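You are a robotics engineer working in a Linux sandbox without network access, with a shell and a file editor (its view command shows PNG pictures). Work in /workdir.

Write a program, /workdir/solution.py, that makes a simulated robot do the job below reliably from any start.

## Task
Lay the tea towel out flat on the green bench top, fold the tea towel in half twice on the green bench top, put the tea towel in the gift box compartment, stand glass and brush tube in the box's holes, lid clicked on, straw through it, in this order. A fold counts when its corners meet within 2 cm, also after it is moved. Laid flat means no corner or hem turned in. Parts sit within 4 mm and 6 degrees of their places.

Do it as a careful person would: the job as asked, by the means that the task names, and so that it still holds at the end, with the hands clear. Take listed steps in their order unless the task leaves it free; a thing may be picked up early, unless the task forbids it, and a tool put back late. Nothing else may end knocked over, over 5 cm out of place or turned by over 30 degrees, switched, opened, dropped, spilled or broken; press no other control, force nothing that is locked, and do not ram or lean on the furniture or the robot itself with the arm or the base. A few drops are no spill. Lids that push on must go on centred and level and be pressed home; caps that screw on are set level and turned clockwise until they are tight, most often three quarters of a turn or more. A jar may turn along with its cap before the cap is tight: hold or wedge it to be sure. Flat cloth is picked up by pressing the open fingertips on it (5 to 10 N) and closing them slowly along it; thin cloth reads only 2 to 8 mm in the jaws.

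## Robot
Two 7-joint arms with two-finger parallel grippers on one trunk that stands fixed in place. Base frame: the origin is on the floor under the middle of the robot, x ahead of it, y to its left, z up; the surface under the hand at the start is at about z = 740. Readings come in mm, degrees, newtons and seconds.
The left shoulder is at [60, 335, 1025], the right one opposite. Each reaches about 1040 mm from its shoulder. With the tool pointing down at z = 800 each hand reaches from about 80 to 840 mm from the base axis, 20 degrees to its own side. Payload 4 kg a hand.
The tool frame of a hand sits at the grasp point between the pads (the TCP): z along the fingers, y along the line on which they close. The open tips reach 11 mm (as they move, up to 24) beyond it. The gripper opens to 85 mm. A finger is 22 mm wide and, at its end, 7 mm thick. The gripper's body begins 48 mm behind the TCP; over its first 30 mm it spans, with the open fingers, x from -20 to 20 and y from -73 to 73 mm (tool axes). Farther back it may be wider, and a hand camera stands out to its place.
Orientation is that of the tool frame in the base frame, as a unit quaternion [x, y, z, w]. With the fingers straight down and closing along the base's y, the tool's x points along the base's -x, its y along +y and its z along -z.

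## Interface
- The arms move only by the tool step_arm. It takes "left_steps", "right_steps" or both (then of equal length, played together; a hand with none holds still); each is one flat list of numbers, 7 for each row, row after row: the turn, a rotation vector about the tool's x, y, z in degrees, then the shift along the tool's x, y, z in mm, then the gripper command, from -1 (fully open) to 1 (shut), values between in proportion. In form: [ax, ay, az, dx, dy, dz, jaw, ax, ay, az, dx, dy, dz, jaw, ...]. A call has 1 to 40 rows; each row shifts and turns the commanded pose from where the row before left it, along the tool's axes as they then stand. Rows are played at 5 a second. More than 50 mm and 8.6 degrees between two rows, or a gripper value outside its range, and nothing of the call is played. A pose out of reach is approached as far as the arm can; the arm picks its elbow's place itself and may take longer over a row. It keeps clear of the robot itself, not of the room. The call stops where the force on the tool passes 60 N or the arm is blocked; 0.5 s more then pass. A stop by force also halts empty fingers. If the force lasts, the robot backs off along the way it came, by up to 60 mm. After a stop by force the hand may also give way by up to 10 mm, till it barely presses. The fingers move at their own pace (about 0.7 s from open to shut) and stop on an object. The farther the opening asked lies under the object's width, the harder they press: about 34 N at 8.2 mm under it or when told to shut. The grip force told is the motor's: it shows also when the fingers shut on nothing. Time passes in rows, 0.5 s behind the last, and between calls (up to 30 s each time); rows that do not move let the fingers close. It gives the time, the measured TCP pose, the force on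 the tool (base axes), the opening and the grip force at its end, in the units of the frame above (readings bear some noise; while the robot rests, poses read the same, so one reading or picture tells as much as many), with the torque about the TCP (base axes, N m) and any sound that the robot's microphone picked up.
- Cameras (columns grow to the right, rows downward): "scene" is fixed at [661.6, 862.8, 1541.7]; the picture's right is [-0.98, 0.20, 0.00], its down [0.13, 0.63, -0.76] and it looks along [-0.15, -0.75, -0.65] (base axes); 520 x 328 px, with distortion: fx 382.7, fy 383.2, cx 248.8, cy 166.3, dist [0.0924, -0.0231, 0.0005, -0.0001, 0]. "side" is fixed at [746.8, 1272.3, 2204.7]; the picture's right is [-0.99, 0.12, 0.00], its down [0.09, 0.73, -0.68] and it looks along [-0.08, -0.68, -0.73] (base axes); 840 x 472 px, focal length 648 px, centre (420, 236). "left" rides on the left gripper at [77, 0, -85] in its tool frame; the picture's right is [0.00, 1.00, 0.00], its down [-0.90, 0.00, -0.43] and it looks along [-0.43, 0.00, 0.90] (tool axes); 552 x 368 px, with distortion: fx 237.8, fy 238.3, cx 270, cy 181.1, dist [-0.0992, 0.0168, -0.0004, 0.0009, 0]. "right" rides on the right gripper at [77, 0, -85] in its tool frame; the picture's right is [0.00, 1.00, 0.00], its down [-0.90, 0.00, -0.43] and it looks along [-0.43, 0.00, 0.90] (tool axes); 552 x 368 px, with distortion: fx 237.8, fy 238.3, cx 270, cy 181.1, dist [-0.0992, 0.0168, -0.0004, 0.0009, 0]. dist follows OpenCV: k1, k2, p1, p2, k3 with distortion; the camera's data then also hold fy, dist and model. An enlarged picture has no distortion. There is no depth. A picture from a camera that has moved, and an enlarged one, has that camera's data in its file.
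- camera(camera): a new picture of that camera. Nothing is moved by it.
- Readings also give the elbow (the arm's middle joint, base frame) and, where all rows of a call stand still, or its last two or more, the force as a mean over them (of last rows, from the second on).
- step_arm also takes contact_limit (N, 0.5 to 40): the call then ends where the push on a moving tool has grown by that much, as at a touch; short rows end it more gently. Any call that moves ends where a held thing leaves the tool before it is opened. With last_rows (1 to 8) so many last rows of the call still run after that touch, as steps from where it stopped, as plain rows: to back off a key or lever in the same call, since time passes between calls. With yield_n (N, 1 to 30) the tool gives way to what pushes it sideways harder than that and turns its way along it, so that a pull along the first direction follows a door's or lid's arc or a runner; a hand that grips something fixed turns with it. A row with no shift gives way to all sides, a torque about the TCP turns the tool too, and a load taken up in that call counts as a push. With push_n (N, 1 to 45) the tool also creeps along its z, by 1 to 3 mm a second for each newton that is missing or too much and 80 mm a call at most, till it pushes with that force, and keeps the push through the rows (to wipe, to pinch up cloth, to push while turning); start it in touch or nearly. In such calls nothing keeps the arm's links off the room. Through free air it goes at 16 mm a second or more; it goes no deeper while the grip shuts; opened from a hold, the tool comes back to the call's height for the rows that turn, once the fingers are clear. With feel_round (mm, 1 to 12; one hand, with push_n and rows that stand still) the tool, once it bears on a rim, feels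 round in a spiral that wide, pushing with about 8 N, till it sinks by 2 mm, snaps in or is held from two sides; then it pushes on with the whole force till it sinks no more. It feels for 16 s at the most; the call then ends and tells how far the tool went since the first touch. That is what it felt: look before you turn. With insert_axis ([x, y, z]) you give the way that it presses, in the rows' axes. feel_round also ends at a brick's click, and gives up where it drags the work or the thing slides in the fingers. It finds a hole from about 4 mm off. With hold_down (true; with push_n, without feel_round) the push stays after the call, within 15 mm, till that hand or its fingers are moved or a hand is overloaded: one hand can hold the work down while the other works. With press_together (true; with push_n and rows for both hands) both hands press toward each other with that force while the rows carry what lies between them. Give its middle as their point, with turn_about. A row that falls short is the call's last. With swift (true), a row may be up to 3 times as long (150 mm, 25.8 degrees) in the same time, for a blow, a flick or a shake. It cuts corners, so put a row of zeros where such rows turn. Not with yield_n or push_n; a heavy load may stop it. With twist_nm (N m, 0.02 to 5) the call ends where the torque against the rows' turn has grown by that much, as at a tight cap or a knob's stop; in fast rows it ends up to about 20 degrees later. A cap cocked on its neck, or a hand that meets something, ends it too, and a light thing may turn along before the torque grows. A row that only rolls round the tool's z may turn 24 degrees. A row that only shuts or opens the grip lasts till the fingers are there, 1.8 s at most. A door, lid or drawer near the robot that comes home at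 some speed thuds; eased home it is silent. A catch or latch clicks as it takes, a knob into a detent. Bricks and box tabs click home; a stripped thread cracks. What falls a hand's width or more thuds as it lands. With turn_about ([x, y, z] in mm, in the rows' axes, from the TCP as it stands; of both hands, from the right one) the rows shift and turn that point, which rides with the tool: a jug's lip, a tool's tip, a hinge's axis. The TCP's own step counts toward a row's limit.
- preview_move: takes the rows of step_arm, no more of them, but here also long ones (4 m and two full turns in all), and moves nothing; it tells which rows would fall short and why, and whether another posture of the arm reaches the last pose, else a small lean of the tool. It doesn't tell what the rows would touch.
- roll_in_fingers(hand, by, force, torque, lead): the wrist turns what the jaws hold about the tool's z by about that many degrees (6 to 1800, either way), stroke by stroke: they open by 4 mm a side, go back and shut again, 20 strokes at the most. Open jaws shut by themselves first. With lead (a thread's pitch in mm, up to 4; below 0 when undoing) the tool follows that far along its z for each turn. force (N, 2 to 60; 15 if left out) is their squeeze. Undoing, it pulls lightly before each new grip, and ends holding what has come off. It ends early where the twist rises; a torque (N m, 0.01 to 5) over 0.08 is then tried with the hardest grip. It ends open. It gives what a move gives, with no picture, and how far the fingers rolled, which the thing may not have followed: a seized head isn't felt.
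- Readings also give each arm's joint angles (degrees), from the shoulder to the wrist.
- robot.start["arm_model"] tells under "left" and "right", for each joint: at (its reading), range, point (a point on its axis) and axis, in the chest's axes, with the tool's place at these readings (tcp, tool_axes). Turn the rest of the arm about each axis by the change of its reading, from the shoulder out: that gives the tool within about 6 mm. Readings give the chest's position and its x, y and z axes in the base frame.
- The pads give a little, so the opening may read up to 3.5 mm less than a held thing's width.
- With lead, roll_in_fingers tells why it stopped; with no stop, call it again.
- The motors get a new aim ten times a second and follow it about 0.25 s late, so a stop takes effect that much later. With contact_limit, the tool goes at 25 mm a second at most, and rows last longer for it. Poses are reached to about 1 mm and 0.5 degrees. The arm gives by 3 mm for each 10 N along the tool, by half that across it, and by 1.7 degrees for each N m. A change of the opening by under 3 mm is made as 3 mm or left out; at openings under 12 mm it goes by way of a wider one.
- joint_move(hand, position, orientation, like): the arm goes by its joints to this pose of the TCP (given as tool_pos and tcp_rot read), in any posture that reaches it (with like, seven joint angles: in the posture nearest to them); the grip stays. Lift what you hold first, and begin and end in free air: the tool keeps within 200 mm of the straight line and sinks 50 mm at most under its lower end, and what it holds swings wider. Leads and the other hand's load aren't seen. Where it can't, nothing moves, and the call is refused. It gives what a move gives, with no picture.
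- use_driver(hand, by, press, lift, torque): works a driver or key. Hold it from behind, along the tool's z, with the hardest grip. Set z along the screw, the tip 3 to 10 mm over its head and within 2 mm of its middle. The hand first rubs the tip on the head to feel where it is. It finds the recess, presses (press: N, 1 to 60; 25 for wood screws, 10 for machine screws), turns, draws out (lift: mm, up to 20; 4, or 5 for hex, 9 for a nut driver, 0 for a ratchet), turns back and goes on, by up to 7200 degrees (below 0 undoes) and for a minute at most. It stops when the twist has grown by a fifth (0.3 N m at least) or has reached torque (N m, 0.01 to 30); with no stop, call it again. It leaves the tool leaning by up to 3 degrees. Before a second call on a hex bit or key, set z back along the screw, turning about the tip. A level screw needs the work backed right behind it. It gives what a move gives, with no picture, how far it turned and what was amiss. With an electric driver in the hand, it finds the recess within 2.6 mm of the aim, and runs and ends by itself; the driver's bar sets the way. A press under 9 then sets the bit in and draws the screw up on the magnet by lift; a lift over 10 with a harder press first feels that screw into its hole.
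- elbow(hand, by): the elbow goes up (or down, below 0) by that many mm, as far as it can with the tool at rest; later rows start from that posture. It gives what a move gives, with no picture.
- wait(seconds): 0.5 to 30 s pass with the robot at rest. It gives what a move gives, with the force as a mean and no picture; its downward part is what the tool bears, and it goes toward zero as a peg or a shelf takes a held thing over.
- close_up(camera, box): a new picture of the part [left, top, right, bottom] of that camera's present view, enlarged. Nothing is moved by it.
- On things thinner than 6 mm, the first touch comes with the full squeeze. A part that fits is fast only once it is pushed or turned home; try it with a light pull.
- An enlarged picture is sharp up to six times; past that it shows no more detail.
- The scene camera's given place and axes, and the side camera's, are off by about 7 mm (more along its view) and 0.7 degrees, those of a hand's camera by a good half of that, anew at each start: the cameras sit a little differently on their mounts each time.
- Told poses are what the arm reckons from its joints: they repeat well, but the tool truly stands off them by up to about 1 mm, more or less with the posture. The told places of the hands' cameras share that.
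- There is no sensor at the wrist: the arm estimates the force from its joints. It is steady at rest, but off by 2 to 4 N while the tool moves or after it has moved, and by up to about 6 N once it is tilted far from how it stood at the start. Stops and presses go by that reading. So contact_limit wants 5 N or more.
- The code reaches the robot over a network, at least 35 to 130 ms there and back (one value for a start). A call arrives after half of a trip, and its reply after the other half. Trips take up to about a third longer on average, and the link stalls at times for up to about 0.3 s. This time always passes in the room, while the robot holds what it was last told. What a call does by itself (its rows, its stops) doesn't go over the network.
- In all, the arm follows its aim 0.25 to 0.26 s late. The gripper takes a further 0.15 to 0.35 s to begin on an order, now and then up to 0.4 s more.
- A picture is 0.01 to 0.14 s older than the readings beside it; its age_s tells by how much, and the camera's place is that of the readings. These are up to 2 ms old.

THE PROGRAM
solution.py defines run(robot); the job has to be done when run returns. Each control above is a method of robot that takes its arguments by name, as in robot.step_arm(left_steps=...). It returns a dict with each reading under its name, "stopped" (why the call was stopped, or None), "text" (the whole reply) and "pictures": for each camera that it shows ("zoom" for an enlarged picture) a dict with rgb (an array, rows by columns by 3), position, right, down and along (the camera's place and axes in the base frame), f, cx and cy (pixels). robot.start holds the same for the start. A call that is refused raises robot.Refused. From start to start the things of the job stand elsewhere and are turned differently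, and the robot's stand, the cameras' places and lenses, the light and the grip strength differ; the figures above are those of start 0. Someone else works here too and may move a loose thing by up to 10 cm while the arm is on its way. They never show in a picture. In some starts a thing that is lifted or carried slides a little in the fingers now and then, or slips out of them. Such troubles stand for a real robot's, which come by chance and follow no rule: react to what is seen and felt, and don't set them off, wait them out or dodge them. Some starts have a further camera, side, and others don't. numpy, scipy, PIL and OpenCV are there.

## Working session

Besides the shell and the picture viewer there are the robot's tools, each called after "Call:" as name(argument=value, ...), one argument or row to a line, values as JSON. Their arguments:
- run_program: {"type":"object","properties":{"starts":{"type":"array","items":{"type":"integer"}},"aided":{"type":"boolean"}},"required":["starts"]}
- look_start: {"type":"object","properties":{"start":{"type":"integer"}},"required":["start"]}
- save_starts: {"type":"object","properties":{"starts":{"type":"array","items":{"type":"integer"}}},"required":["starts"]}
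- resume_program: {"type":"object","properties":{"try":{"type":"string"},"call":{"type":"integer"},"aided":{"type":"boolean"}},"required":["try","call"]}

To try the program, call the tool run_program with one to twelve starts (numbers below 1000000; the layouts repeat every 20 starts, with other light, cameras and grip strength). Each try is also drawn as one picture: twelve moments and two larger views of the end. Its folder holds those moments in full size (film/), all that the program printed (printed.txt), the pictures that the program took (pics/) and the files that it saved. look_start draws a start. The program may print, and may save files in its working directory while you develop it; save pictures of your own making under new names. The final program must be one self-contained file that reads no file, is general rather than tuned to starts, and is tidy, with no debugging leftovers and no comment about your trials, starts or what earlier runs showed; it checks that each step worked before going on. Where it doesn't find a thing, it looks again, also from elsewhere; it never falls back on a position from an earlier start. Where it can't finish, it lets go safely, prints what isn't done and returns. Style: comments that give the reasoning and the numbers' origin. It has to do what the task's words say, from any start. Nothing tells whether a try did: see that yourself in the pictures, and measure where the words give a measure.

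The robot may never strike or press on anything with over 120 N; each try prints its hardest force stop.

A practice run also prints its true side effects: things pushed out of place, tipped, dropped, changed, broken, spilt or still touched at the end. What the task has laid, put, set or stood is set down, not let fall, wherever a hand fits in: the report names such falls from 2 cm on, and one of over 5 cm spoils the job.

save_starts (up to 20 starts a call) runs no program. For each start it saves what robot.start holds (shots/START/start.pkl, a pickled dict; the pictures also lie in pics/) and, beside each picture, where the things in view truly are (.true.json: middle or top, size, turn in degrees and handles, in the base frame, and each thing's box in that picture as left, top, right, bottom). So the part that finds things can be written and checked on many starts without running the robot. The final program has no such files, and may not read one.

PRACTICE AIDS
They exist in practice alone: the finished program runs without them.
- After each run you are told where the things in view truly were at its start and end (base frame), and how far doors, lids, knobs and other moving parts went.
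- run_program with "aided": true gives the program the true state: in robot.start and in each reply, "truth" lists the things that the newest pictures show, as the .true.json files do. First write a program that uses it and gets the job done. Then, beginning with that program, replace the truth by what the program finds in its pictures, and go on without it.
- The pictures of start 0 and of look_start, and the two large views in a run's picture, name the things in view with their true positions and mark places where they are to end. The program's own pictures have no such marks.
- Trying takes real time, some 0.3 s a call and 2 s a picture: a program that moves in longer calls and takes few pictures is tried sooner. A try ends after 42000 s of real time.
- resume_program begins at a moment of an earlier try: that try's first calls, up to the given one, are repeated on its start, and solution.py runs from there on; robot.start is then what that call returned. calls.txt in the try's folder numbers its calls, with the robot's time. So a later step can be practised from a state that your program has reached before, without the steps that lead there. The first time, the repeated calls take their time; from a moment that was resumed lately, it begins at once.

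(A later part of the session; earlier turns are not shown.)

```bash
cd /workdir; ls f; wc -l f/*.py; cat f/a_head.py f/b_picture.py f/c_arms.py
```

```text
a_head.py
b_picture.py
build.sh
c_arms.py
d_eyes.py
e_scene.py
f_towel.py
g_cloth.py
g_steps.py
h_rigid.py
t_cloth.py
t_exp1.py
t_exp2.py
t_full.py
t_rigid.py
   57 f/a_head.py
   85 f/b_picture.py
  169 f/c_arms.py
  170 f/d_eyes.py
   63 f/e_scene.py
  101 f/f_towel.py
  221 f/g_cloth.py
  381 f/g_steps.py
  202 f/h_rigid.py
   12 f/t_cloth.py
   42 f/t_exp1.py
   27 f/t_exp2.py
   26 f/t_full.py
    8 f/t_rigid.py
 1564 total
"""Pack a gift box: flatten and twice fold a tea towel, then stand glass, brush tube, lid and straw."""
import re
from collections import namedtuple

import cv2
import numpy as np
from scipy.optimize import least_squares
from scipy.spatial.transform import Rotation

BENCH = 740.0
SHOULDER = {'left': np.array([60., 335., 1025.]), 'right': np.array([60., -335., 1025.])}
HANDS = ('left', 'right')
KEEP = np.nan  # in an aim: leave this value as it is


class Failed(Exception):
    """A step did not work."""


# ---------------------------------------------------------------- plane geometry

def unit(v):
    v = np.asarray(v, float)
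    return v / (np.linalg.norm(v) + 1e-9)


def length(v):
    return float(np.linalg.norm(v))


def toward(angle):
    """Unit vector(s) of a heading in degrees."""
    return np.stack([np.cos(np.radians(angle)), np.sin(np.radians(angle))], -1)


def heading(v):
    return float(np.degrees(np.arctan2(v[1], v[0])))


def left_of(v):
    return np.array([-v[1], v[0]])


def turned(v, angle):
    c, s = toward(angle)
    return np.array([c * v[0] - s * v[1], s * v[0] + c * v[1]])


def nearest(angle, to, period=360):
    """The angle, changed by whole periods so that it comes nearest to another."""
    return to + (angle - to + period / 2) % period - period / 2


import time, pickle, traceback  #DBG
T0 = time.time(); CFG = {}; NSHOT = [0]  #DBG
def log(*a):  #DBG
    open('log.txt', 'a').write(' '.join(str(np.round(x, 1).tolist()) if isinstance(x, (np.ndarray, float)) else str(x) for x in a) + '\n')  #DBG
# ---------------------------------------------------------------- pictures

class Picture:
    """One camera picture with its geometry. mount is the camera's shift (mm) and turn (degrees)
    against its told place, in its own axes."""

    def __init__(self, data, mount=np.zeros(6), gain=np.ones(3)):
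        self.data = data
        self.rgb = data['rgb'].astype(np.float32) * np.float32(gain) if 'rgb' in data else None
        told = np.array([data['right'], data['down'], data['along']], float)
        self.position = np.array(data['position'], float) + mount[:3] @ told
        self.axes = Rotation.from_rotvec(mount[3:], degrees=True).as_matrix() @ told
        self.focal = np.array([data['f'], data.get('fy', data['f'])])
        self.centre = np.array([data['cx'], data['cy']])
        self.dist = np.array(data.get('dist', np.zeros(5)), float)

    def _bend(self, q):
        k1, k2, p1, p2, _ = self.dist
        x, y = q[..., 0], q[..., 1]
        r2 = x * x + y * y
        g = 1 + k1 * r2 + k2 * r2 * r2
        return np.stack([x * g + 2 * p1 * x * y + p2 * (r2 + 2 * x * x),
                         y * g + p1 * (r2 + 2 * y * y) + 2 * p2 * x * y], -1)

    def pixel(self, xy, z):
        """Where points at height z show; points behind or far beside the view land off the picture."""
        xy = np.asarray(xy, float)
        d = (np.concatenate([xy, np.broadcast_to(z, xy.shape[:-1])[..., None]], -1) - self.position) @ self.axes.T
        q = np.clip(d[..., :2] / np.maximum(d[..., 2:], 1e-3), -3, 3)
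        return self.centre + self.focal * self._bend(q)

    def place(self, pixel, z):
        """The points at height z that show at these pixels."""
        seen = (np.asarray(pixel, float) - self.centre) / self.focal
        q = seen
        for _ in range(8):
            q = q + seen - self._bend(q)
        ray = q @ self.axes[:2] + self.axes[2]
        return self.position[:2] + ray[..., :2] * ((z - self.position[2]) / ray[..., 2:])

    def colour(self, xy, z):
        """Colours on a 2D array of points at height z; NaN outside the picture."""
        uv = (self.pixel(xy, z) - 0.5).astype(np.float32)
        return cv2.remap(self.rgb, uv[..., 0], uv[..., 1], cv2.INTER_LINEAR, borderValue=(np.nan,) * 3)

    def circle(self, near, z, radius, search, line=0.0):
        """Finds a level circle within search mm of near: an edge, or a dark line that many mm wide.
        Gives its centre, the share of its round that was seen, its radius and the points seen."""
        step = max(0.25, (self.position[2] - z) / self.focal[0] / 2)
        smooth = max(2 * step, 0.6)

        def strength(centres, radii, angles):
            rays = toward(angles)[:, None, :]
            at = lambda more: self.colour((centres[:, None, None, :] + rays * (radii + more)[:, None])
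                                          .reshape(len(centres), -1, 2), z)
            if line:
                inside = (at(-line / 3) + at(0) + at(line / 3)) / 3
                s = (np.minimum(at(-line - smooth / 2), at(line + smooth / 2)) - inside).mean(-1)
            else:
                s = np.linalg.norm(at(smooth) - at(-smooth), axis=-1)
            return np.nan_to_num(s).clip(0).reshape(len(centres), len(angles), len(radii))

        # The votes saturate, so that a whole faint circle beats a part of a strong one.
        span = np.arange(-search, search + 0.01, smooth)
        grid = np.stack(np.meshgrid(span, span), -1).reshape(-1, 2)[:32000] + near
        votes = np.tanh(strength(grid, np.array([radius]), np.arange(0, 360, 10.)) / 25).mean((1, 2))
        centre, size = grid[np.argmax(votes)], radius
        angles = np.arange(0, 360, 5.)
        for band in (2.5 * smooth, 2 * smooth):
            radii = size + np.linspace(-band, band, 21)
            s = strength(centre[None], radii, angles)[0]
            top = s.argmax(1)
            good = (s.max(1) > 10) & (top > 0) & (top < 20)
            if good.sum() < 15:
                return centre, 0.0, size, None
            weight = (s - 0.7 * s.max(1, keepdims=True)).clip(0) * (abs(np.arange(21) - top[:, None]) < 6) + 1e-9
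            points = (centre + toward(angles) * (weight @ radii / weight.sum(1))[:, None])[good]
            miss = lambda p: np.linalg.norm(points - p[:2], axis=1) - p[2]
            fit = least_squares(lambda p: np.r_[miss(p), 0.5 * (p[2] - radius)], [*centre, size],
                                loss='cauchy', f_scale=0.3 * smooth).x
            centre, size = fit[:2], fit[2]
        on = abs(miss(fit)) < 0.8 * smooth
        return centre, on.sum() / len(angles), size, points[on]


# ---------------------------------------------------------------- arms
# An aim is [x, y, z, yaw, lean x, lean y, opening]: the TCP, the hand's turn about the vertical
# (its camera then lies toward yaw + 180), the way and angle by which the fingers point off the
# vertical, and the opening. Yaws do not wrap: the left wrist turns through about 60..330 degrees,
# the right one through -330..-60.

CAMERA = np.array([77., 0., -85.])  # in the tool frame
CAMERA_TILT = 25.5  # a hand leaned by this much toward its camera's side looks straight down
WRIST_BACK = 309.5  # from the TCP to the wrist's centre, by the arm model
WRIST_REACH = 710.0  # shoulder to wrist: 735 with the elbow straight, less a reserve


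def orientation(yaw, lean_x=0., lean_y=0.):
    return (Rotation.from_rotvec([lean_y, -lean_x, 0], degrees=True)
            * Rotation.from_euler('z', yaw, degrees=True) * Rotation.from_quat([0, 1, 0, 0]))


def finger_axis(lean):
    angle = np.radians(np.linalg.norm(lean, axis=-1, keepdims=True))
    return np.concatenate([np.radians(lean) * np.sinc(angle / np.pi), -np.cos(angle)], -1)


def tip_length(opening):
    """How far the fingertips reach beyond the TCP: 24 shut and 11 open, as they swing on 57 mm links."""
    return 24 - 57.15 + np.sqrt(57.15 ** 2 - (opening / 2 - 5.5) ** 2)


def lean_to_reach(hand, point, lean=(0., 0.), way=None, reach=WRIST_REACH):
    """The lean, increased along way (away from the shoulder if None) until the point is in reach."""
    way = unit(np.asarray(point[:2]) - SHOULDER[hand][:2] if way is None else way)
    leans = np.asarray(lean) + np.arange(0, 60, 0.5)[:, None] * way
    needs = np.linalg.norm(point - WRIST_BACK * finger_axis(leans) - SHOULDER[hand], axis=1)
    return leans[int(np.argmin(np.maximum(needs, reach)))]


def raised(hand, aim, z):
    point = np.r_[aim[:2], max(aim[2], z)]
    return np.r_[point, aim[3], lean_to_reach(hand, point, aim[4:6], reach=715), aim[6]]


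def view_aim(xy, z, yaw, tilt=CAMERA_TILT, opening=85.):
    """The aim that puts the hand's camera at xy, z."""
    lean = -tilt * toward(yaw)
    return np.array([*(np.array([*xy, z]) - orientation(yaw, *lean).apply(CAMERA)), yaw, *lean, opening])


class Arms:
    """Plays paths of aims as rows of step_arm."""

    def __init__(self, robot):
        self.robot, self.state, self.heard = robot, robot.start, ''
        self.aim = {}
        for hand in HANDS:
            # The last joint's angle, counted from the forearm's heading, tells on which turn the yaw is.
            roll = (180 - self.state[hand + '_joint angles'][6]) * (1 if hand == 'left' else -1)
            yaw = heading(self.position(hand) - self.state[hand + '_elbow']) + roll
            self.aim[hand] = np.array([0, 0, 0, yaw, 0, 0, self.opening(hand)], float)
            self._aim_as_measured(hand)

    def position(self, hand):
        return np.array(self.state[hand + '_tool_pos'], float)

    def rotation(self, hand):
        return Rotation.from_quat(self.state[hand + '_tcp_rot'])

    def opening(self, hand):
        return self.state[hand + '_gripper_width']

    def force(self, hand):
        return np.array(self.state[hand + '_wrist_force'], float)

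    def tip(self, hand):
        return self.position(hand) + self.rotation(hand).apply([0, 0, tip_length(self.aim[hand][6])])

    def shifted(self, hand, dx=0., dy=0., dz=0., opening=KEEP):
        return np.array([*(self.aim[hand][:3] + [dx, dy, dz]), *self.aim[hand][3:6], opening])

    def lifted(self, hand, z):
        """The present aim, raised to the height z at least; the hand leans further if the reach asks for it."""
        return raised(hand, self.aim[hand], z)

    def _aim_as_measured(self, hand):
        down = self.rotation(hand).apply([0, 0, 1])
        lean = unit(down[:2]) * np.degrees(np.arccos(min(1, -down[2])))
        yaw = 180 - (orientation(180, *lean).inv() * self.rotation(hand)).as_rotvec(degrees=True)[2]
        self.aim[hand] = np.array([*self.position(hand), nearest(yaw, self.aim[hand][3]), *lean, self.aim[hand][6]])

    def _rows(self, paths, speed):
        """Cuts the paths into rows of at most speed mm and 8 degrees; the hands reach their aims together."""
        rows = {hand: [self.aim[hand]] for hand in paths}
        for k in range(max(map(len, paths.values()))):
            steps = {hand: np.nan_to_num(path[min(k, len(path) - 1)] - rows[hand][-1]) for hand, path in paths.items()}
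            pace = speed[k] if np.ndim(speed) else speed
            count = int(np.ceil(max(max(1, length(s[:3]) / pace, length(s[3:6]) / 8) for s in steps.values()) - 1e-6))
            for hand, step in steps.items():
                start = rows[hand][-1]
                rows[hand] += [start + step * (i + 1) / count for i in range(count)]
        return {hand: aims[1:] for hand, aims in rows.items()}

    def _play(self, rows, **options):
        for hand, aims in rows.items():
            steps = []
            for aim in aims:
                into_tool = orientation(*self.aim[hand][3:6]).inv()
                steps += [*(into_tool * orientation(*aim[3:6])).as_rotvec(degrees=True),
                          *into_tool.apply(aim[:3] - self.aim[hand][:3]), np.clip(1 - aim[6] / 42.5, -1, 1)]
                self.aim[hand] = aim.copy()
            options[hand + '_steps'] = [float(s) for s in steps]
        self.state = self.robot.step_arm(**options)
        self.heard += str(self.state.get('heard', ''))
        if self.state['stopped'] and 'as much as was asked' not in self.state['stopped']: log('  STOP', self.state['stopped'][:150])  #DBG
        extra = [l for l in self.state['text'].split('\n') if l and not l.startswith(('left_', 'right_', 'time_s', 'chest', 'truth', 'left joints', 'right joints', 'stopped in', 'stops so far'))]  #DBG
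        if extra: log('  TEXT', ' | '.join(extra)[:300])  #DBG
        return self.state['stopped']

    def _short(self, hands):
        return any(length(self.position(hand) - self.aim[hand][:3]) > 14 for hand in hands)

    def unwind(self, hand):
        """Near the trunk the shoulder or the wrist may swing over into its mirror posture, in which joints
        soon meet their ends. This brings an empty hand high over the bench and the arm back from there."""
        joints, side = self.state[hand + '_joint angles'], 1 if hand == 'left' else -1
        if joints[1] < -25 or max(abs(joints[2]), abs(joints[4])) > 125:
            log('  UNWIND', hand, joints)  #DBG
            self.move(may_stop=True, **{hand: [self.lifted(hand, 950), [480, 335 * side, 1100, 180 * side, 0, 0, KEEP]]})
            try:
                self.state = self.robot.joint_move(hand=hand, position=[480, 335 * side, 1100], like=[0, 25, 0, 80, 0, 75, 0],
                                                   orientation=orientation(180).as_quat().tolist())
            except self.robot.Refused:
                return
            self.aim[hand][3] = 180 * side
            self._aim_as_measured(hand)
            log('  UNWOUND', self.state[hand + '_joint angles'])  #DBG

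    def move(self, speed=45, rest=0, keep=False, may_stop=False, left=None, right=None, **options):
        """Moves through the aims of one hand or both and rests for so many rows. With keep, the next move
        goes on from the commanded pose, which keeps up a press; else from the measured one, which
        takes up the arm's error. Gives the reason of a stop; without may_stop, a stop is a failure."""
        paths = {hand: np.atleast_2d(np.array(path, float))
                 for hand, path in zip(HANDS, (left, right)) if path is not None}
        rows = {hand: aims + aims[-1:] * rest for hand, aims in self._rows(paths, speed).items()}
        stop = None
        while not stop and any(rows.values()):
            part = {hand: aims[:40] for hand, aims in rows.items()}
            stop, done = self._play(part, **options), 40
            if stop:
                row = re.search(r'row (\d+)', stop)
                done = int(row.group(1)) if row else 1
                for hand, aims in part.items():
                    self.aim[hand][[3, 6]] = aims[min(max(done, 1), len(aims)) - 1][[3, 6]]
                    self._aim_as_measured(hand)
            elif not options and self._short(part):  # it may only be late, as when its elbow swings
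                log('  SHORT', [(h, self.position(h), self.aim[h].round(), self.state[h + '_joint angles']) for h in part])  #DBG
                stop = self._play({hand: aims[-1:] * 5 for hand, aims in part.items()})
                stop = stop or ('the arm does not reach its aim' if self._short(part) else None)
            rows = {hand: aims[done:] for hand, aims in rows.items()}
            if stop and 'left the tool' in stop:
                # Also told when cloth merely shifts in the jaws: go on, the callers check their grips.
                stop = None
                if any(rows.values()):
                    rows = self._rows({hand: np.array(aims) for hand, aims in rows.items()}, 49)
        if stop or not (keep or 'contact_limit' in options):
            for hand in paths:
                self._aim_as_measured(hand)
        if stop and not may_stop:
            raise Failed(stop)
        return stop
```

```bash
cd /workdir; cat f/d_eyes.py f/e_scene.py f/f_towel.py
```

```text
# ---------------------------------------------------------------- finding things
# Pictures are balanced so that the bench has this colour; the classes are then told by the ratios
# red/green and blue/green: bench 0.75 and 0.91, insert 1.2 and 0.74, lid 1.42 and 0.68, tray 0.68 and 1.55.

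BENCH_COLOUR = np.array([78., 104., 95.])


def ratios(rgb):
    green = np.maximum(rgb[..., 1], 1)
    return rgb[..., 0] / green, rgb[..., 2] / green, green


def is_green(rgb):
    r, b, g = ratios(rgb)
    return (r < 0.86) & (b < 1.15) & (g > 25)


def is_white(rgb):
    r, b, g = ratios(rgb)
    return (abs(r - 1) < 0.12) & (abs(b - 1) < 0.13) & (g > 95)


def is_brown(rgb):
    r, b, g = ratios(rgb)
    return (r > 1.08) & (r < 1.33) & (b < 0.85) & (g > 55)


def is_orange(rgb):
    r, b, g = ratios(rgb)
    return (r > 1.28) & (b < 0.82) & (g > 35)


def is_blue(rgb):
    r, b, g = ratios(rgb)
    return (b > 1.25) & (r < 0.85) & (g > 25)


def is_dark(rgb):
    return np.nan_to_num(rgb.max(-1), nan=255) < 55


def is_dark_line(rgb):
    grey = np.nan_to_num(rgb.mean(-1), nan=80)
    return np.tanh(cv2.morphologyEx(grey, cv2.MORPH_BLACKHAT, np.ones((9, 9))) / 25)


def square(centre, half, step):
    """A 2D array of points round centre; rows run along -x and columns along -y, as seen from above."""
    span = np.arange(half, -half - 0.01, -step)
    return np.stack(np.meshgrid(span, span, indexing='ij'), -1) + centre


def blobs(mask, grid):
    """The points of each connected patch, the largest first."""
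    count, labels, stats, _ = cv2.connectedComponentsWithStats(mask.astype(np.uint8))
    return [grid[labels == i] for i in 1 + np.argsort(-stats[1:, cv2.CC_STAT_AREA])[:8]]


def rectangle(points):
    """Centre, long axis, length and width of the smallest rectangle round the points."""
    centre, (a, b), angle = cv2.minAreaRect(points.astype(np.float32))
    return np.array(centre), toward(angle if a >= b else angle + 90), max(a, b), min(a, b)


# A round feature: its height and radius (as triangulated from the hand cameras), the width of its
# line if it shows as one, its colour class, and the radii between which that class holds and fails.
Round = namedtuple('Round', 'name z radius line colour holds fails')
BIG_HOLE = Round("the glass's hole", 770, 29.5, 0, is_brown, (31, 34), (0, 18))
SMALL_HOLE = Round("the tube's hole", 770, 11.5, 0, is_brown, (13, 20), (0, 10))
GLASS = Round('the glass', 857, 25.45, 1.8, is_dark_line, (24.6, 26), (20, 23))
TUBE = Round('the brush tube', 857, 10.5, 0, is_white, (0, 9), (13, 18))
LID = Round('the lid', 762, 27.5, 0, is_orange, (8, 25), (30, 35))
STRAW = Round('the straw', 900, 3.15, 0, is_dark, (0, 2.4), (3.4, 6))

Sight = namedtuple('Sight', 'xy z pixels')


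def find_round(picture, thing, near, search, z=None, share=0.5):
    """Looks for a round feature within search mm of near, first by its colours and then by its edge.
    Gives its centre at the expected height, and the height that its apparent size tells; or None."""
    z = thing.z if z is None else z
    step = float(np.clip(thing.radius / 8, 0.4, 0.6 if thing.line else 1.5))
    outer = max(thing.holds[1], thing.fails[1])
    grid = square(near, search + outer, step)
    radii = np.linalg.norm(square(0, step * np.ceil(outer / step), step), axis=-1)
    holds, fails = [(radii >= low) & (radii <= high) for low, high in (thing.holds, thing.fails)]
    match = cv2.filter2D(thing.colour(picture.colour(grid, z)).astype(np.float32), -1,
                         holds / holds.sum() - fails / fails.sum(), borderType=cv2.BORDER_CONSTANT)
    match[np.linalg.norm(grid - near, axis=-1) > search] = 0
    for _ in range(3):
        guess = grid.reshape(-1, 2)[match.argmax()]
        if match.max() < 0.15:
            break
        centre, seen, radius, points = picture.circle(guess, z, thing.radius, min(5, thing.radius * 0.6), thing.line)
        if CFG.get('verbose'): log('    round', thing.name, 'match', round(float(match.max()), 2), guess, centre, 'seen', round(seen, 2), 'r', round(radius, 2))  #DBG
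        if seen >= share and abs(radius - thing.radius) < 0.6 + 0.03 * thing.radius:
            above = picture.position[2]
            return Sight(centre, above - (above - z) * thing.radius / radius, picture.pixel(points, z))
        match[np.linalg.norm(grid - guess, axis=-1) < 6] = 0
    return None


class Eyes:
    """The hand cameras, with their mounts and colour balance as learnt."""

    def __init__(self, arms):
        self.arms = arms
        self.mount = {hand: np.zeros(6) for hand in HANDS}
        self.gain = {hand: np.ones(3) for hand in HANDS}
        self.truth = {}  #DBG

    def _picture(self, hand, reply):
        data = next(iter(reply['pictures'].values()))
        rgb = data['rgb'][::3, ::3].astype(float)
        bench = rgb[is_green(rgb * self.gain[hand]) & (rgb[..., 1] > 45)]
        if len(bench) > rgb[..., 0].size / 10:
            self.gain[hand] = BENCH_COLOUR / np.median(bench, axis=0)
        NSHOT[0] += 1; self.truth.update({t['name']: t for t in reply.get('truth', [])}); self.fresh = {t['name']: t for t in reply.get('truth', [])}  #DBG
        tag = CFG.pop('tag', ''); cv2.imwrite(f's{NSHOT[0]:02d}_{tag}.png', data['rgb'][..., ::-1])  #DBG
        pickle.dump(dict(data={k: v for k, v in data.items() if k != 'rgb'}, mount=self.mount[hand], gain=self.gain[hand], truth=self.fresh, hand=hand, aim=self.arms.aim, t=self.arms.state['time_s']), open(f's{NSHOT[0]:02d}_{tag}.pkl', 'wb'))  #DBG
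        return Picture(data, self.mount[hand], self.gain[hand])

    def wide(self, hand='left'):
        return self._picture(hand, self.arms.robot.camera(camera=hand))

    def ahead(self, hand='left'):
        """An enlarged picture of the part of the view that lies clear of the fingers."""
        return self._picture(hand, self.arms.robot.close_up(camera=hand, box=[85, 0, 465, 226]))

    def close(self, xy, z, half, hand='left'):
        """An enlarged picture that shows about half mm all round a point."""
        rotation = self.arms.rotation(hand)
        c, s = toward(CAMERA_TILT)
        axes = rotation.apply([[0, 1, 0], [-c, 0, -s], [-s, 0, c]])
        x, y, depth = axes @ (np.array([*xy, z]) - self.arms.position(hand) - rotation.apply(CAMERA))
        scale = 238 / max(depth, 30)  # the focal length in pixels, near enough to frame the picture
        size = int(np.clip(half * scale, 46, 183))
        u, v = int(np.clip(276 + x * scale, size, 551 - size)), int(np.clip(184 + y * scale, size, 367 - size))
        return self._picture(hand, self.arms.robot.close_up(camera=hand, box=[u - size, v - size, u + size, v + size]))

    def calibrate(self, hand, tray):
        """A camera sits up to 8 mm off its told place. Three views of the parts in the tray, from
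        different sides and heights, agree only with the true mount."""
        things, sights = (LID, TUBE, GLASS), []
        for yaw, height in ((90, 1090), (170, 1120), (250, 1075)):
            self.arms.move(**{hand: view_aim(tray + [20, 0], height, yaw if hand == 'left' else -yaw, tilt=14)})
            CFG['tag'] = 'calib'  #DBG
            picture = self.close(tray, 810, 175, hand)
            bare = {key: value for key, value in picture.data.items() if key != 'rgb'}
            sights += [(k, bare, sight) for k, thing in enumerate(things)
                       if (sight := find_round(picture, thing, tray, 160))]

        def misses(p):
            return [np.linalg.norm(Picture(bare, p[:6]).place(sight.pixels, things[k].z) - p[6 + 2 * k:8 + 2 * k], axis=1)
                    - things[k].radius for k, bare, sight in sights]

        first = {k: sight.xy for k, _, sight in sights}
        while len(sights) >= 6:
            # The priors are the stated spreads (4 mm, 0.4 degrees) against 0.5 mm for an edge point.
            fit = least_squares(lambda p: np.concatenate([p[:3] / 4, p[3:6] / 0.4, *misses(p)]),
                                np.r_[np.zeros(6), np.ravel([first.get(k, tray) for k in range(3)])], loss='soft_l1', f_scale=0.6)
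            errors = [np.sqrt(np.mean(miss ** 2)) for miss in misses(fit.x)]
            log('calib', hand, fit.x[:6].round(2).tolist(), len(sights), 'worst', round(max(errors), 2), [(fit.x[6 + 2 * k:8 + 2 * k] - self.truth[n]['centre'][:2]).round(1).tolist() for k, n in enumerate(('dark gift lid', 'green brush tube', 'gift glass')) if n in self.truth])  #DBG
            if max(errors) < 0.8:
                self.mount[hand] = fit.x[:6]
                return True
            del sights[np.argmax(errors)]  # such as one that the picture's border cut
        return False


# ---------------------------------------------------------------- box and tray

# big and small are the holes; axis points from the insert into the compartment.
Box = namedtuple('Box', 'big small axis insert compartment corners')
Tray = namedtuple('Tray', 'centre axis corners')
BOX_RIM = BENCH + 40
PARKED = [400, -430, 1080, -150, 0, 0, 85]  # the right hand, out of the left one's way and view
LOOKOUTS = ((520, 80), (480, -100), (600, 200))


def corners_of(centre, axis, long, wide):
    return np.array([centre + a * long / 2 * axis + b * wide / 2 * left_of(axis) for a in (-1, 1) for b in (-1, 1)])


def box_in(eyes, picture, hand):
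    """The box, told by its brown insert (280 x 70) and the two holes in it, 80 mm apart; or None."""
    grid = square(np.array([560., 50.]), 480, 2)
    for points in blobs(is_brown(picture.colour(grid, BIG_HOLE.z)), grid):
        middle, along, long, wide = rectangle(points)
        if not (200 < long < 320 and 45 < wide < 110):
            continue
        CFG['tag'] = 'insert'  #DBG
        closer = eyes.close(middle, BIG_HOLE.z, 165, hand)
        big = find_round(closer, BIG_HOLE, middle, 130)
        small = big and find_round(closer, SMALL_HOLE, big.xy + 80 * np.sign((middle - big.xy) @ along) * along, 20)
        if small:
            along = unit(small.xy - big.xy)
            insert = small.xy + 15.5 * along
            sides = [picture.colour(square(insert + 100 * sign * left_of(along), 30, 3), BENCH + 10) for sign in (1, -1)]
            axis = left_of(along) * (1 if is_white(sides[0]).mean() > is_white(sides[1]).mean() else -1)
            # The box is 300 x 290; its middle lies 109 mm and the compartment's 145 mm from the holes' line.
            return Box(big.xy, small.xy, axis, insert, insert + 145 * axis, corners_of(insert + 109 * axis, axis, 300, 290))
    return None


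def tray_in(picture):
    """The blue tray (280 x 95), its axis pointing away from the lid's end, else to the right; or None."""
    grid = square(np.array([500., 0.]), 400, 2)
    blue = cv2.morphologyEx(is_blue(picture.colour(grid, BENCH + 10)).astype(np.uint8), cv2.MORPH_CLOSE, np.ones((9, 9)))
    for points in blobs(blue, grid):
        centre, axis, long, wide = rectangle(points)
        if 240 < long < 330 and 75 < wide < 130:
            lid = [is_orange(picture.colour(square(centre + s * 100 * axis, 20, 2), LID.z)).mean() for s in (1, -1)]
            axis = axis * (np.sign(lid[1] - lid[0]) if max(lid) > 0.3 else -np.sign(axis[1]))
            return Tray(centre, axis, corners_of(centre, axis, 280, 95))
    return None


def survey(arms, eyes, hand='left'):
    """Finds box and tray from high above, from further places if need be."""
    box = tray = None
    for place in LOOKOUTS:
        arms.unwind(hand)
        arms.move(**{'right': PARKED, hand: view_aim(place, 1280, 165 if hand == 'left' else -195)})
        CFG['tag'] = 'survey'  #DBG
        picture = eyes.wide(hand)
        box, tray = box or box_in(eyes, picture, hand), tray or tray_in(picture)
        if box and tray:
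            log('survey box', box.compartment, heading(box.axis), 'tray', tray.centre, heading(tray.axis), 'true', [(eyes.truth[n].get('top') or eyes.truth[n]['centre'])[:2] + [eyes.truth[n]['yaw']] for n in ('gift box compartment', 'narrow parts tray') if n in eyes.truth])  #DBG
            return box, tray
    raise Failed('the %s was not found' % ('tray' if box else 'gift box'))


# ---------------------------------------------------------------- seeing the towel
# The towel is white with red stripes, a double one along each long hem and a single one along each
# short hem. Its size is as measured when it lies flat.

LONG, SHORT = 435., 290.
CLOTH_TOP = BENCH + 3


def is_cloth(rgb):
    return (ratios(rgb)[0] > 0.87) & (rgb[..., 0] > 85)


def is_red(rgb):
    r, b, _ = ratios(rgb)
    return (r > 1.4) & (b > 0.8)


def bench_edge(picture):
    """The x of the bench's near edge to the left of the robot, where dark floor turns into green; or None."""
    grid = square(np.array([270., 660.]), 130, 0.5)[::-1]
    colours = picture.colour(grid, BENCH)
    green = is_green(colours) & (colours[..., 1] > 0.75 * BENCH_COLOUR[1])
    floor = ~green & (colours[..., 0] < 90)
    steps = cv2.blur(green.astype(np.float32), (1, 21), anchor=(0, 0)) * cv2.blur(floor.astype(np.float32), (1, 21), anchor=(0, 20))
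    found = grid[steps.argmax(0), 0, 0][steps.max(0) > 0.7]
    return float(np.median(found)) if len(found) > 60 else None


class Towel:
    """The towel as one picture shows it: the bright patch with the most red in it, laid on a grid."""
    STEP = 1.5

    def __init__(self, picture, centre, nearest_x, box=None, z=CLOTH_TOP):
        self.grid = square(np.asarray(centre, float), 390, self.STEP)
        colours = picture.colour(self.grid, z)
        bright = (is_cloth(colours) & (self.grid[..., 0] > nearest_x)).astype(np.uint8)
        if box:  # as white as the towel: blot out its foot and its rim
            both = np.vstack([box.corners, picture.place(picture.pixel(box.corners, BOX_RIM), z)])
            hull = cv2.convexHull(np.int32(self._index(both)[:, ::-1]))
            cv2.polylines(cv2.fillConvexPoly(bright, hull, 0), [hull], True, 0, 12)
        bright = cv2.morphologyEx(bright, cv2.MORPH_CLOSE, np.ones((3, 3)))
        count, labels = cv2.connectedComponents(bright)
        reds = np.bincount(labels[is_red(colours)], minlength=count + 1)[1:]
        self.seen = reds.max() * self.STEP ** 2 > 300
        if not self.seen:
            return
        border = max(cv2.findContours((labels == 1 + reds.argmax()).astype(np.uint8), cv2.RETR_EXTERNAL,
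                                      cv2.CHAIN_APPROX_NONE)[0], key=len)
        self.cloth = cv2.fillPoly(np.zeros_like(bright), [border], 1) > 0
        self.white = self.cloth & (colours[..., 1] > 0.72 * np.nanmedian(colours[self.cloth][:, 1])) & (ratios(colours)[0] < 1.15)
        self.outline = self.grid[border[:, 0, 1], border[:, 0, 0]]
        self.whole = not np.isnan(colours[cv2.dilate(self.cloth.astype(np.uint8), np.ones((7, 7))) > 0]).any()
        self.area = self.cloth.sum() * self.STEP ** 2
        self.centre, self.axis, self.long, self.wide = rectangle(self.outline)

    def _index(self, points):
        return np.round((self.grid[0, 0] - points) / self.STEP).astype(int)

    def _cloth_round(self, point, radius):
        points = self.grid[self.cloth]
        return points[np.linalg.norm(points - point, axis=1) < radius]

    def farthest(self, way):
        return self.outline[np.argmax(self.outline @ way)]

    def tongue(self, allowed):
        """The allowed point of the outline that is most likely a free corner: a sharp one, and best
        one at which the stripes cross. Gives it and the way it points."""
        disc = np.linalg.norm(square(0, 60, self.STEP), axis=-1) < 60
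        share = cv2.filter2D(self.cloth.astype(np.float32), -1, disc / disc.sum(), borderType=cv2.BORDER_CONSTANT)
        blunt, tips = share[tuple(self._index(self.outline).T)] + ~allowed(self.outline), []
        for _ in range(6):
            tip = self.outline[blunt.argmin()]
            tips.append((blunt.min() - 0.1 * (330 < self.corner_patch(tip) < 650), *tip))
            blunt[np.linalg.norm(self.outline - tip, axis=1) < 40] = 2
        self.tips = tips  #DBG
        tip = np.array(min(tips)[1:])
        return tip, self.pointing(tip)

    def pointing(self, tip):
        return unit(tip - self._cloth_round(tip, 60).mean(0))

    def corners(self, along):
        """For a rectangular outline whose length lies about along: the corners at its rear end, right and
        left, then those at its front end, left and right."""
        axis = self.axis * np.sign(self.axis @ along)
        return np.array([self.farthest(a * axis + b * left_of(axis)) for a, b in ((-1, -1), (-1, 1), (1, 1), (1, -1))])

    def frame(self, along):
        """The corners of the rectangle round it, in the same order."""
        return corners_of(self.centre, self.axis * np.sign(self.axis @ along), self.long, self.wide)[[0, 1, 3, 2]]

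    def corner_patch(self, corner):
        """The area of the white patch that the stripes cut off at a corner. It shrinks if the corner is
        turned in, and it is lost if the stripes do not cross there."""
        _, labels, stats, middles = cv2.connectedComponentsWithStats(self.white.astype(np.uint8), connectivity=4)
        areas = stats[:, cv2.CC_STAT_AREA] * self.STEP ** 2
        near = np.linalg.norm(middles[:, ::-1] - self._index(corner), axis=1) * self.STEP < 22
        return float(max(areas[near & (areas < 900)], default=0))
```

```bash
cd /workdir; cat f/g_cloth.py
```

```text
# ---------------------------------------------------------------- handling cloth

X, Y = np.array([1., 0.]), np.array([0., 1.])


def tip_aim(hand, xy, height, yaw, opening=0., lean=(0., 0.), way=None, reach=WRIST_REACH):
    """The aim that puts the fingertips' lowest edge at xy, height over the bench. The hand leans further
    along way if the reach asks for it."""
    lean = lean_to_reach(hand, np.array([*xy, BENCH + 24 + height]), lean, way, reach)
    tip = np.array([*xy, BENCH + height + 9 * np.sin(np.radians(length(lean)))])
    return np.array([*(tip - tip_length(opening) * finger_axis(lean)), yaw, *lean, opening])


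def level_way(hand, xy, yaw):
    """The way in which a hand can lean for reach while both its fingertips stay level."""
    return toward(yaw) * np.sign(toward(yaw) @ (xy - SHOULDER[hand][:2]))


def with_jaw(aim, opening):
    """The gripper lags a row behind the arm, so it is often told the next row's opening."""
    return np.r_[aim[:6], opening]


def between(keys, parts):
    keys = np.array(keys, float)
    return [a + (b - a) * (i + 1) / parts for a, b in zip(keys, keys[1:]) for i in range(parts)]


def hover(arms, aims):
    """Brings hands to these aims from above; if they come from afar, then over the height of the straw."""
    paths = {}
    for hand, aim in aims.items():
        arms.unwind(hand)
        now = arms.aim[hand]
        clear = 950 if length(aim[:2] - now[:2]) > 200 and min(aim[1], now[1]) < 280 else 810
        paths[hand] = [raised(hand, now, clear), raised(hand, aim, clear), aim]
    arms.move(keep=True, **paths)


def holds(arms, hand):
    """Two layers read 2 to 3 mm in the jaws and four about 5; empty jaws read under 0.7."""
    return arms.aim[hand][6] == 0 and 0.9 < arms.opening(hand) < 25


# The middle between the fingertips goes from start to end while they shut from the opening; level
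# is the height of what the cloth lies on.
Pinch = namedtuple('Pinch', 'start end yaw opening level', defaults=[0])
PRESS = 2.4  # mm under the bench's top, which gives 5 to 10 N


def tip_pinch(tip, way, yaw, more):
    """Takes a corner that points along way from both its sides."""
    at = tip - (24 + 5 * more) * way
    return Pinch(at, at, yaw, 58 + 8 * more)


def hem_pinch(corner, along, inward, usual_yaw, more):
    """Takes a hem beside its corner. The outer finger starts on the bench and pushes the hem up against
    the inner one, which stays where it is."""
    opening = 52 + 8 * more
    start = corner + 27 * along + (opening / 2 - 6) * inward
    return Pinch(start, start + (opening / 2 - 4) * inward, nearest(heading(along), usual_yaw, 180), opening)


def pinch_aim(hand, spot, opening, height):
    travel, tilt = spot.end - spot.start, np.zeros(2)
    if length(travel):  # the outer finger has to be the lower one; the tilt also adds some reach
        tilt = lean_to_reach(hand, np.array([*spot.end, BENCH + 24]), 2 * unit(travel), travel, 724)
        outward = unit(travel) @ unit(spot.end - SHOULDER[hand][:2]) > 0.7
        tilt = unit(tilt) * min(length(tilt), 7 if outward else 2)
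    at = spot.start + travel * min(1, (spot.opening - opening) / (spot.opening - 4))
    height += spot.level + 0.6 * np.radians(length(tilt)) * max(0, opening / 2 - 9)
    return tip_aim(hand, at, height, spot.yaw, opening, tilt, level_way(hand, spot.start, spot.yaw), 724)


def pinch(arms, spots):
    """Presses the open fingertips on the cloth, shuts them along it and lifts a little. Gives the hands that missed."""
    at = lambda height: {hand: pinch_aim(hand, spot, spot.opening, height) for hand, spot in spots.items()}
    hover(arms, at(55))
    arms.move(speed=30, keep=True, **at(9))
    arms.move(speed=6, keep=True, **at(-PRESS))
    f0 = {h: arms.force(h)[2] for h in spots}  #DBG
    count, paths = int(np.ceil((max(spot.opening for spot in spots.values()) - 14) / 11.5)), {}
    for hand, spot in spots.items():
        openings = [*np.linspace(spot.opening, 14, count + 1), 0, 0]
        path = [with_jaw(pinch_aim(hand, spot, a, -PRESS), b) for a, b in zip(openings, openings[1:])]
        # Rows that stand still would wait for the fingers, so each one shifts a little.
        if length(spot.end - spot.start):
            path[0][:2] += 2 * unit(spot.end - spot.start)
        else:
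            for i in range(count + 1):
                path[i][:2] += (2 if i == 0 else (-1) ** i) * toward(spot.yaw)
        paths[hand] = path + [pinch_aim(hand, spot, 0, height) for height in (2 - PRESS, 3, 13, 25)]
    arms.move(**paths)
    for h in spots: log('  PINCH', h, 'OK' if holds(arms, h) else 'MISS', spots[h].start, 'yaw', round(spots[h].yaw), 'W', spots[h].opening, 'lean', arms.aim[h][4:6], 'F', f0[h], 'w', arms.opening(h))  #DBG
    return [hand for hand in spots if not holds(arms, hand)]


def take(arms, spots_for):
    """Pinches at spots_for(0); a hand that misses tries again, with a wider and deeper pinch."""
    todo = list(spots_for(0))
    for more in range(3):
        todo = pinch(arms, {hand: spots_for(more)[hand] for hand in todo})
        if not todo:
            return
    raise Failed('the towel could not be pinched')


def set_down(arms, hand):
    """Lowers the cloth that a hand holds to the bench, opens and rises."""
    xy, aim = arms.tip(hand)[:2], arms.aim[hand]
    slant = abs(arms.rotation(hand).apply([0, 1, 0])[2]) * 17
    at = lambda height, opening: tip_aim(hand, xy, height, aim[3], opening, aim[4:6])
    arms.move(**{hand: [at(15, 0), at(10, 0), with_jaw(at(10, 0), 34), at(11 + slant, 34), at(21 + slant, 34), at(85, 34)]})


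class Line:
    """Both hands as they hold one line of the towel. A pose is x and y of the line's middle, the fingertips'
    height, the heading from the right hand to the left one, their distance, and the angle by which
    the fingers point away from the robot."""

    def __init__(self, arms):
        right, left = arms.tip('right'), arms.tip('left')
        middle, across = (right + left) / 2, (left - right)[:2]
        self.arms, self.span = arms, length(across)
        self.pose = np.array([*middle[:2], middle[2] - BENCH, heading(across), self.span, 0])
        self.yaw = {hand: arms.aim[hand][3] - heading(across) for hand in HANDS}

    def _aim(self, hand, pose, opening=0.):
        xy = pose[:2] + (1 if hand == 'left' else -1) * pose[4] / 2 * toward(pose[3])
        lean = -pose[5] * left_of(toward(pose[3]))
        if hand == 'right':  # close to the trunk its wrist has to keep off the left shoulder
            lean = lean + unit(xy - SHOULDER[hand][:2]) * np.clip((300 - xy[0]) / 4, 0, 25) * np.clip(pose[2] / 120, 0, 1)
        return tip_aim(hand, xy, pose[2], pose[3] + self.yaw[hand], opening, lean, reach=705)

    def go(self, poses, speed, rest=0):
        paths = {hand: [] for hand in HANDS}
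        for pose in poses:
            step = np.nan_to_num(pose - self.pose)
            way = length(step[:3]) + abs(np.radians(step[3])) * self.pose[4] / 2 + abs(step[4]) / 2
            count = int(np.ceil(max(1, way / speed, abs(step[3]) / 7, abs(step[5]) / 7)))
            for hand in HANDS:
                paths[hand] += [self._aim(hand, self.pose + step * (i + 1) / count) for i in range(count)]
            self.pose = self.pose + step
        self.arms.move(speed=49, rest=rest, **paths)
        if not all(holds(self.arms, hand) for hand in HANDS):
            raise Failed('the towel slipped out of the fingers')

    def let_go(self, rows):
        """Each row gives the shift along x, the rise, the opening that the fingers have by then and the one
        they are told."""
        self.arms.move(**{hand: [with_jaw(self._aim(hand, self.pose + [ahead, 0, rise, 0, 0, 0], opening), told)
                                 for ahead, rise, opening, told in rows] for hand in HANDS})


def slide(arms, paths, height):
    """Presses the open fingertips on the cloth and slides it along the bench. A path is a start and an end,
    each x, y and yaw. All layers under the fingertips move as one."""
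    at = lambda hand, p, z: tip_aim(hand, p[:2], z, p[2], 85, way=level_way(hand, np.array(p[:2]), p[2]), reach=705)
    hover(arms, {hand: at(hand, path[0], 60) for hand, path in paths.items()})
    arms.move(speed=30, keep=True, **{hand: at(hand, path[0], 16) for hand, path in paths.items()})
    arms.move(speed=6, keep=True, **{hand: at(hand, path[0], height) for hand, path in paths.items()})
    f0 = [arms.force(h)[2] for h in paths]  #DBG
    steps = [np.subtract(end, start) for start, end in paths.values()]
    count = int(np.ceil(max(max(1, length(step[:2]) / 14, abs(step[2]) / 5) for step in steps)))
    arms.move(keep=True, rest=1, **{hand: [at(hand, p, height) for p in between(path, count)] for hand, path in paths.items()})
    log('  slide', [np.round(p).tolist() for p in paths.values()], 'F', f0, [arms.force(h).tolist() for h in paths])  #DBG
    arms.move(speed=[8, 40], **{hand: [at(hand, path[1], 14), at(hand, path[1], 70)] for hand, path in paths.items()})


def iron(arms, corners):
    """Strokes each corner outward with the shut fingertips, just over the cloth; that unrolls a curled one."""
    paths = []
    for k, corner in enumerate(corners):
        out = unit(unit(corner - corners[k - 1]) + unit(corner - corners[k - 3]))
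        reach = corner - SHOULDER['left'][:2]
        yaw = nearest(heading(out) + 90, 180 + heading(reach), 180)
        lean = -max(0, 285 - length(reach)) / 5 * unit(reach)  # the wrist cannot come closer to the shoulder
        paths += [tip_aim('left', corner + ahead * out, height, yaw, lean=lean)
                  for ahead, height in ((-58, 45), (-58, 10), (-48, 2.8), (12, 2.8), (20, 45))]
    hover(arms, {'left': paths[0]})
    arms.move(left=paths, speed=[45, 25, 13, 16, 45] * len(corners))


def pad_aim(point, yaw, lean, opening):
    """For a leaned hand with one finger under the other: the aim that puts the lower pad's tip at a point."""
    across = orientation(yaw, *lean).apply([0, 1, 0])
    tcp = point - tip_length(opening) * finger_axis(lean) + opening / 2 * across * np.sign(across[2])
    return np.array([*tcp, yaw, *lean, opening])


def clamp(arms, at):
    """Takes cloth that stands out over the bench's edge by its faces, which unlike a pinch leaves its layers
    as they lie. The lower finger comes in well under the cloth, which may droop, rises to at, and the upper one shuts on it."""
    aim = lambda back, rise, opening=80., tilt=57: pad_aim(np.array([at[0] - back, at[1], BENCH + rise]), 270, tilt * X, opening)
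    hover(arms, {'left': aim(60, 70, tilt=30)})
    arms.move(left=[aim(65, -5), aim(60, -42)], keep=True)
    arms.move(left=aim(0, -42), speed=14, keep=True)
    arms.move(left=[aim(0, -2, opening) for opening in np.linspace(80, 0, 8)] + [aim(0, rise, 0) for rise in (0, 2, 4)],
              speed=11, keep=True)
    log('  CLAMP', arms.opening('left'), arms.force('left'), [int(q) for q in arms.state['left_joint angles']])  #DBG
    if not holds(arms, 'left'):
        raise Failed("the towel could not be taken at the bench's edge")


def lead(arms, aims, speed, rest=0, **other):
    """Moves the cloth that the left hand holds."""
    arms.move(left=aims, speed=speed, rest=rest, keep=True, **other)
    if not holds(arms, 'left'):
        raise Failed('the towel slipped out of the fingers')


def unclamp(arms):
    """Opens a little and draws the lower finger out from under the cloth."""
    aim, tip = arms.aim['left'].copy(), arms.tip('left')
    at = lambda back, rise, opening=24: pad_aim(tip + [*(-back * unit(aim[4:6])), rise], aim[3], aim[4:6], opening)
    arms.move(left=[with_jaw(at(0, 2, 0), 24), at(1, 2), at(3, 2), at(10, 3), at(26, 12)], speed=10, keep=True)
    xy, height = arms.tip('left')[:2], arms.tip('left')[2] - BENCH
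    arms.move(left=[tip_aim('left', xy, height + up, aim[3], 24, share * aim[4:6]) for up, share in ((40, 0.8), (130, 0))], speed=35)
```

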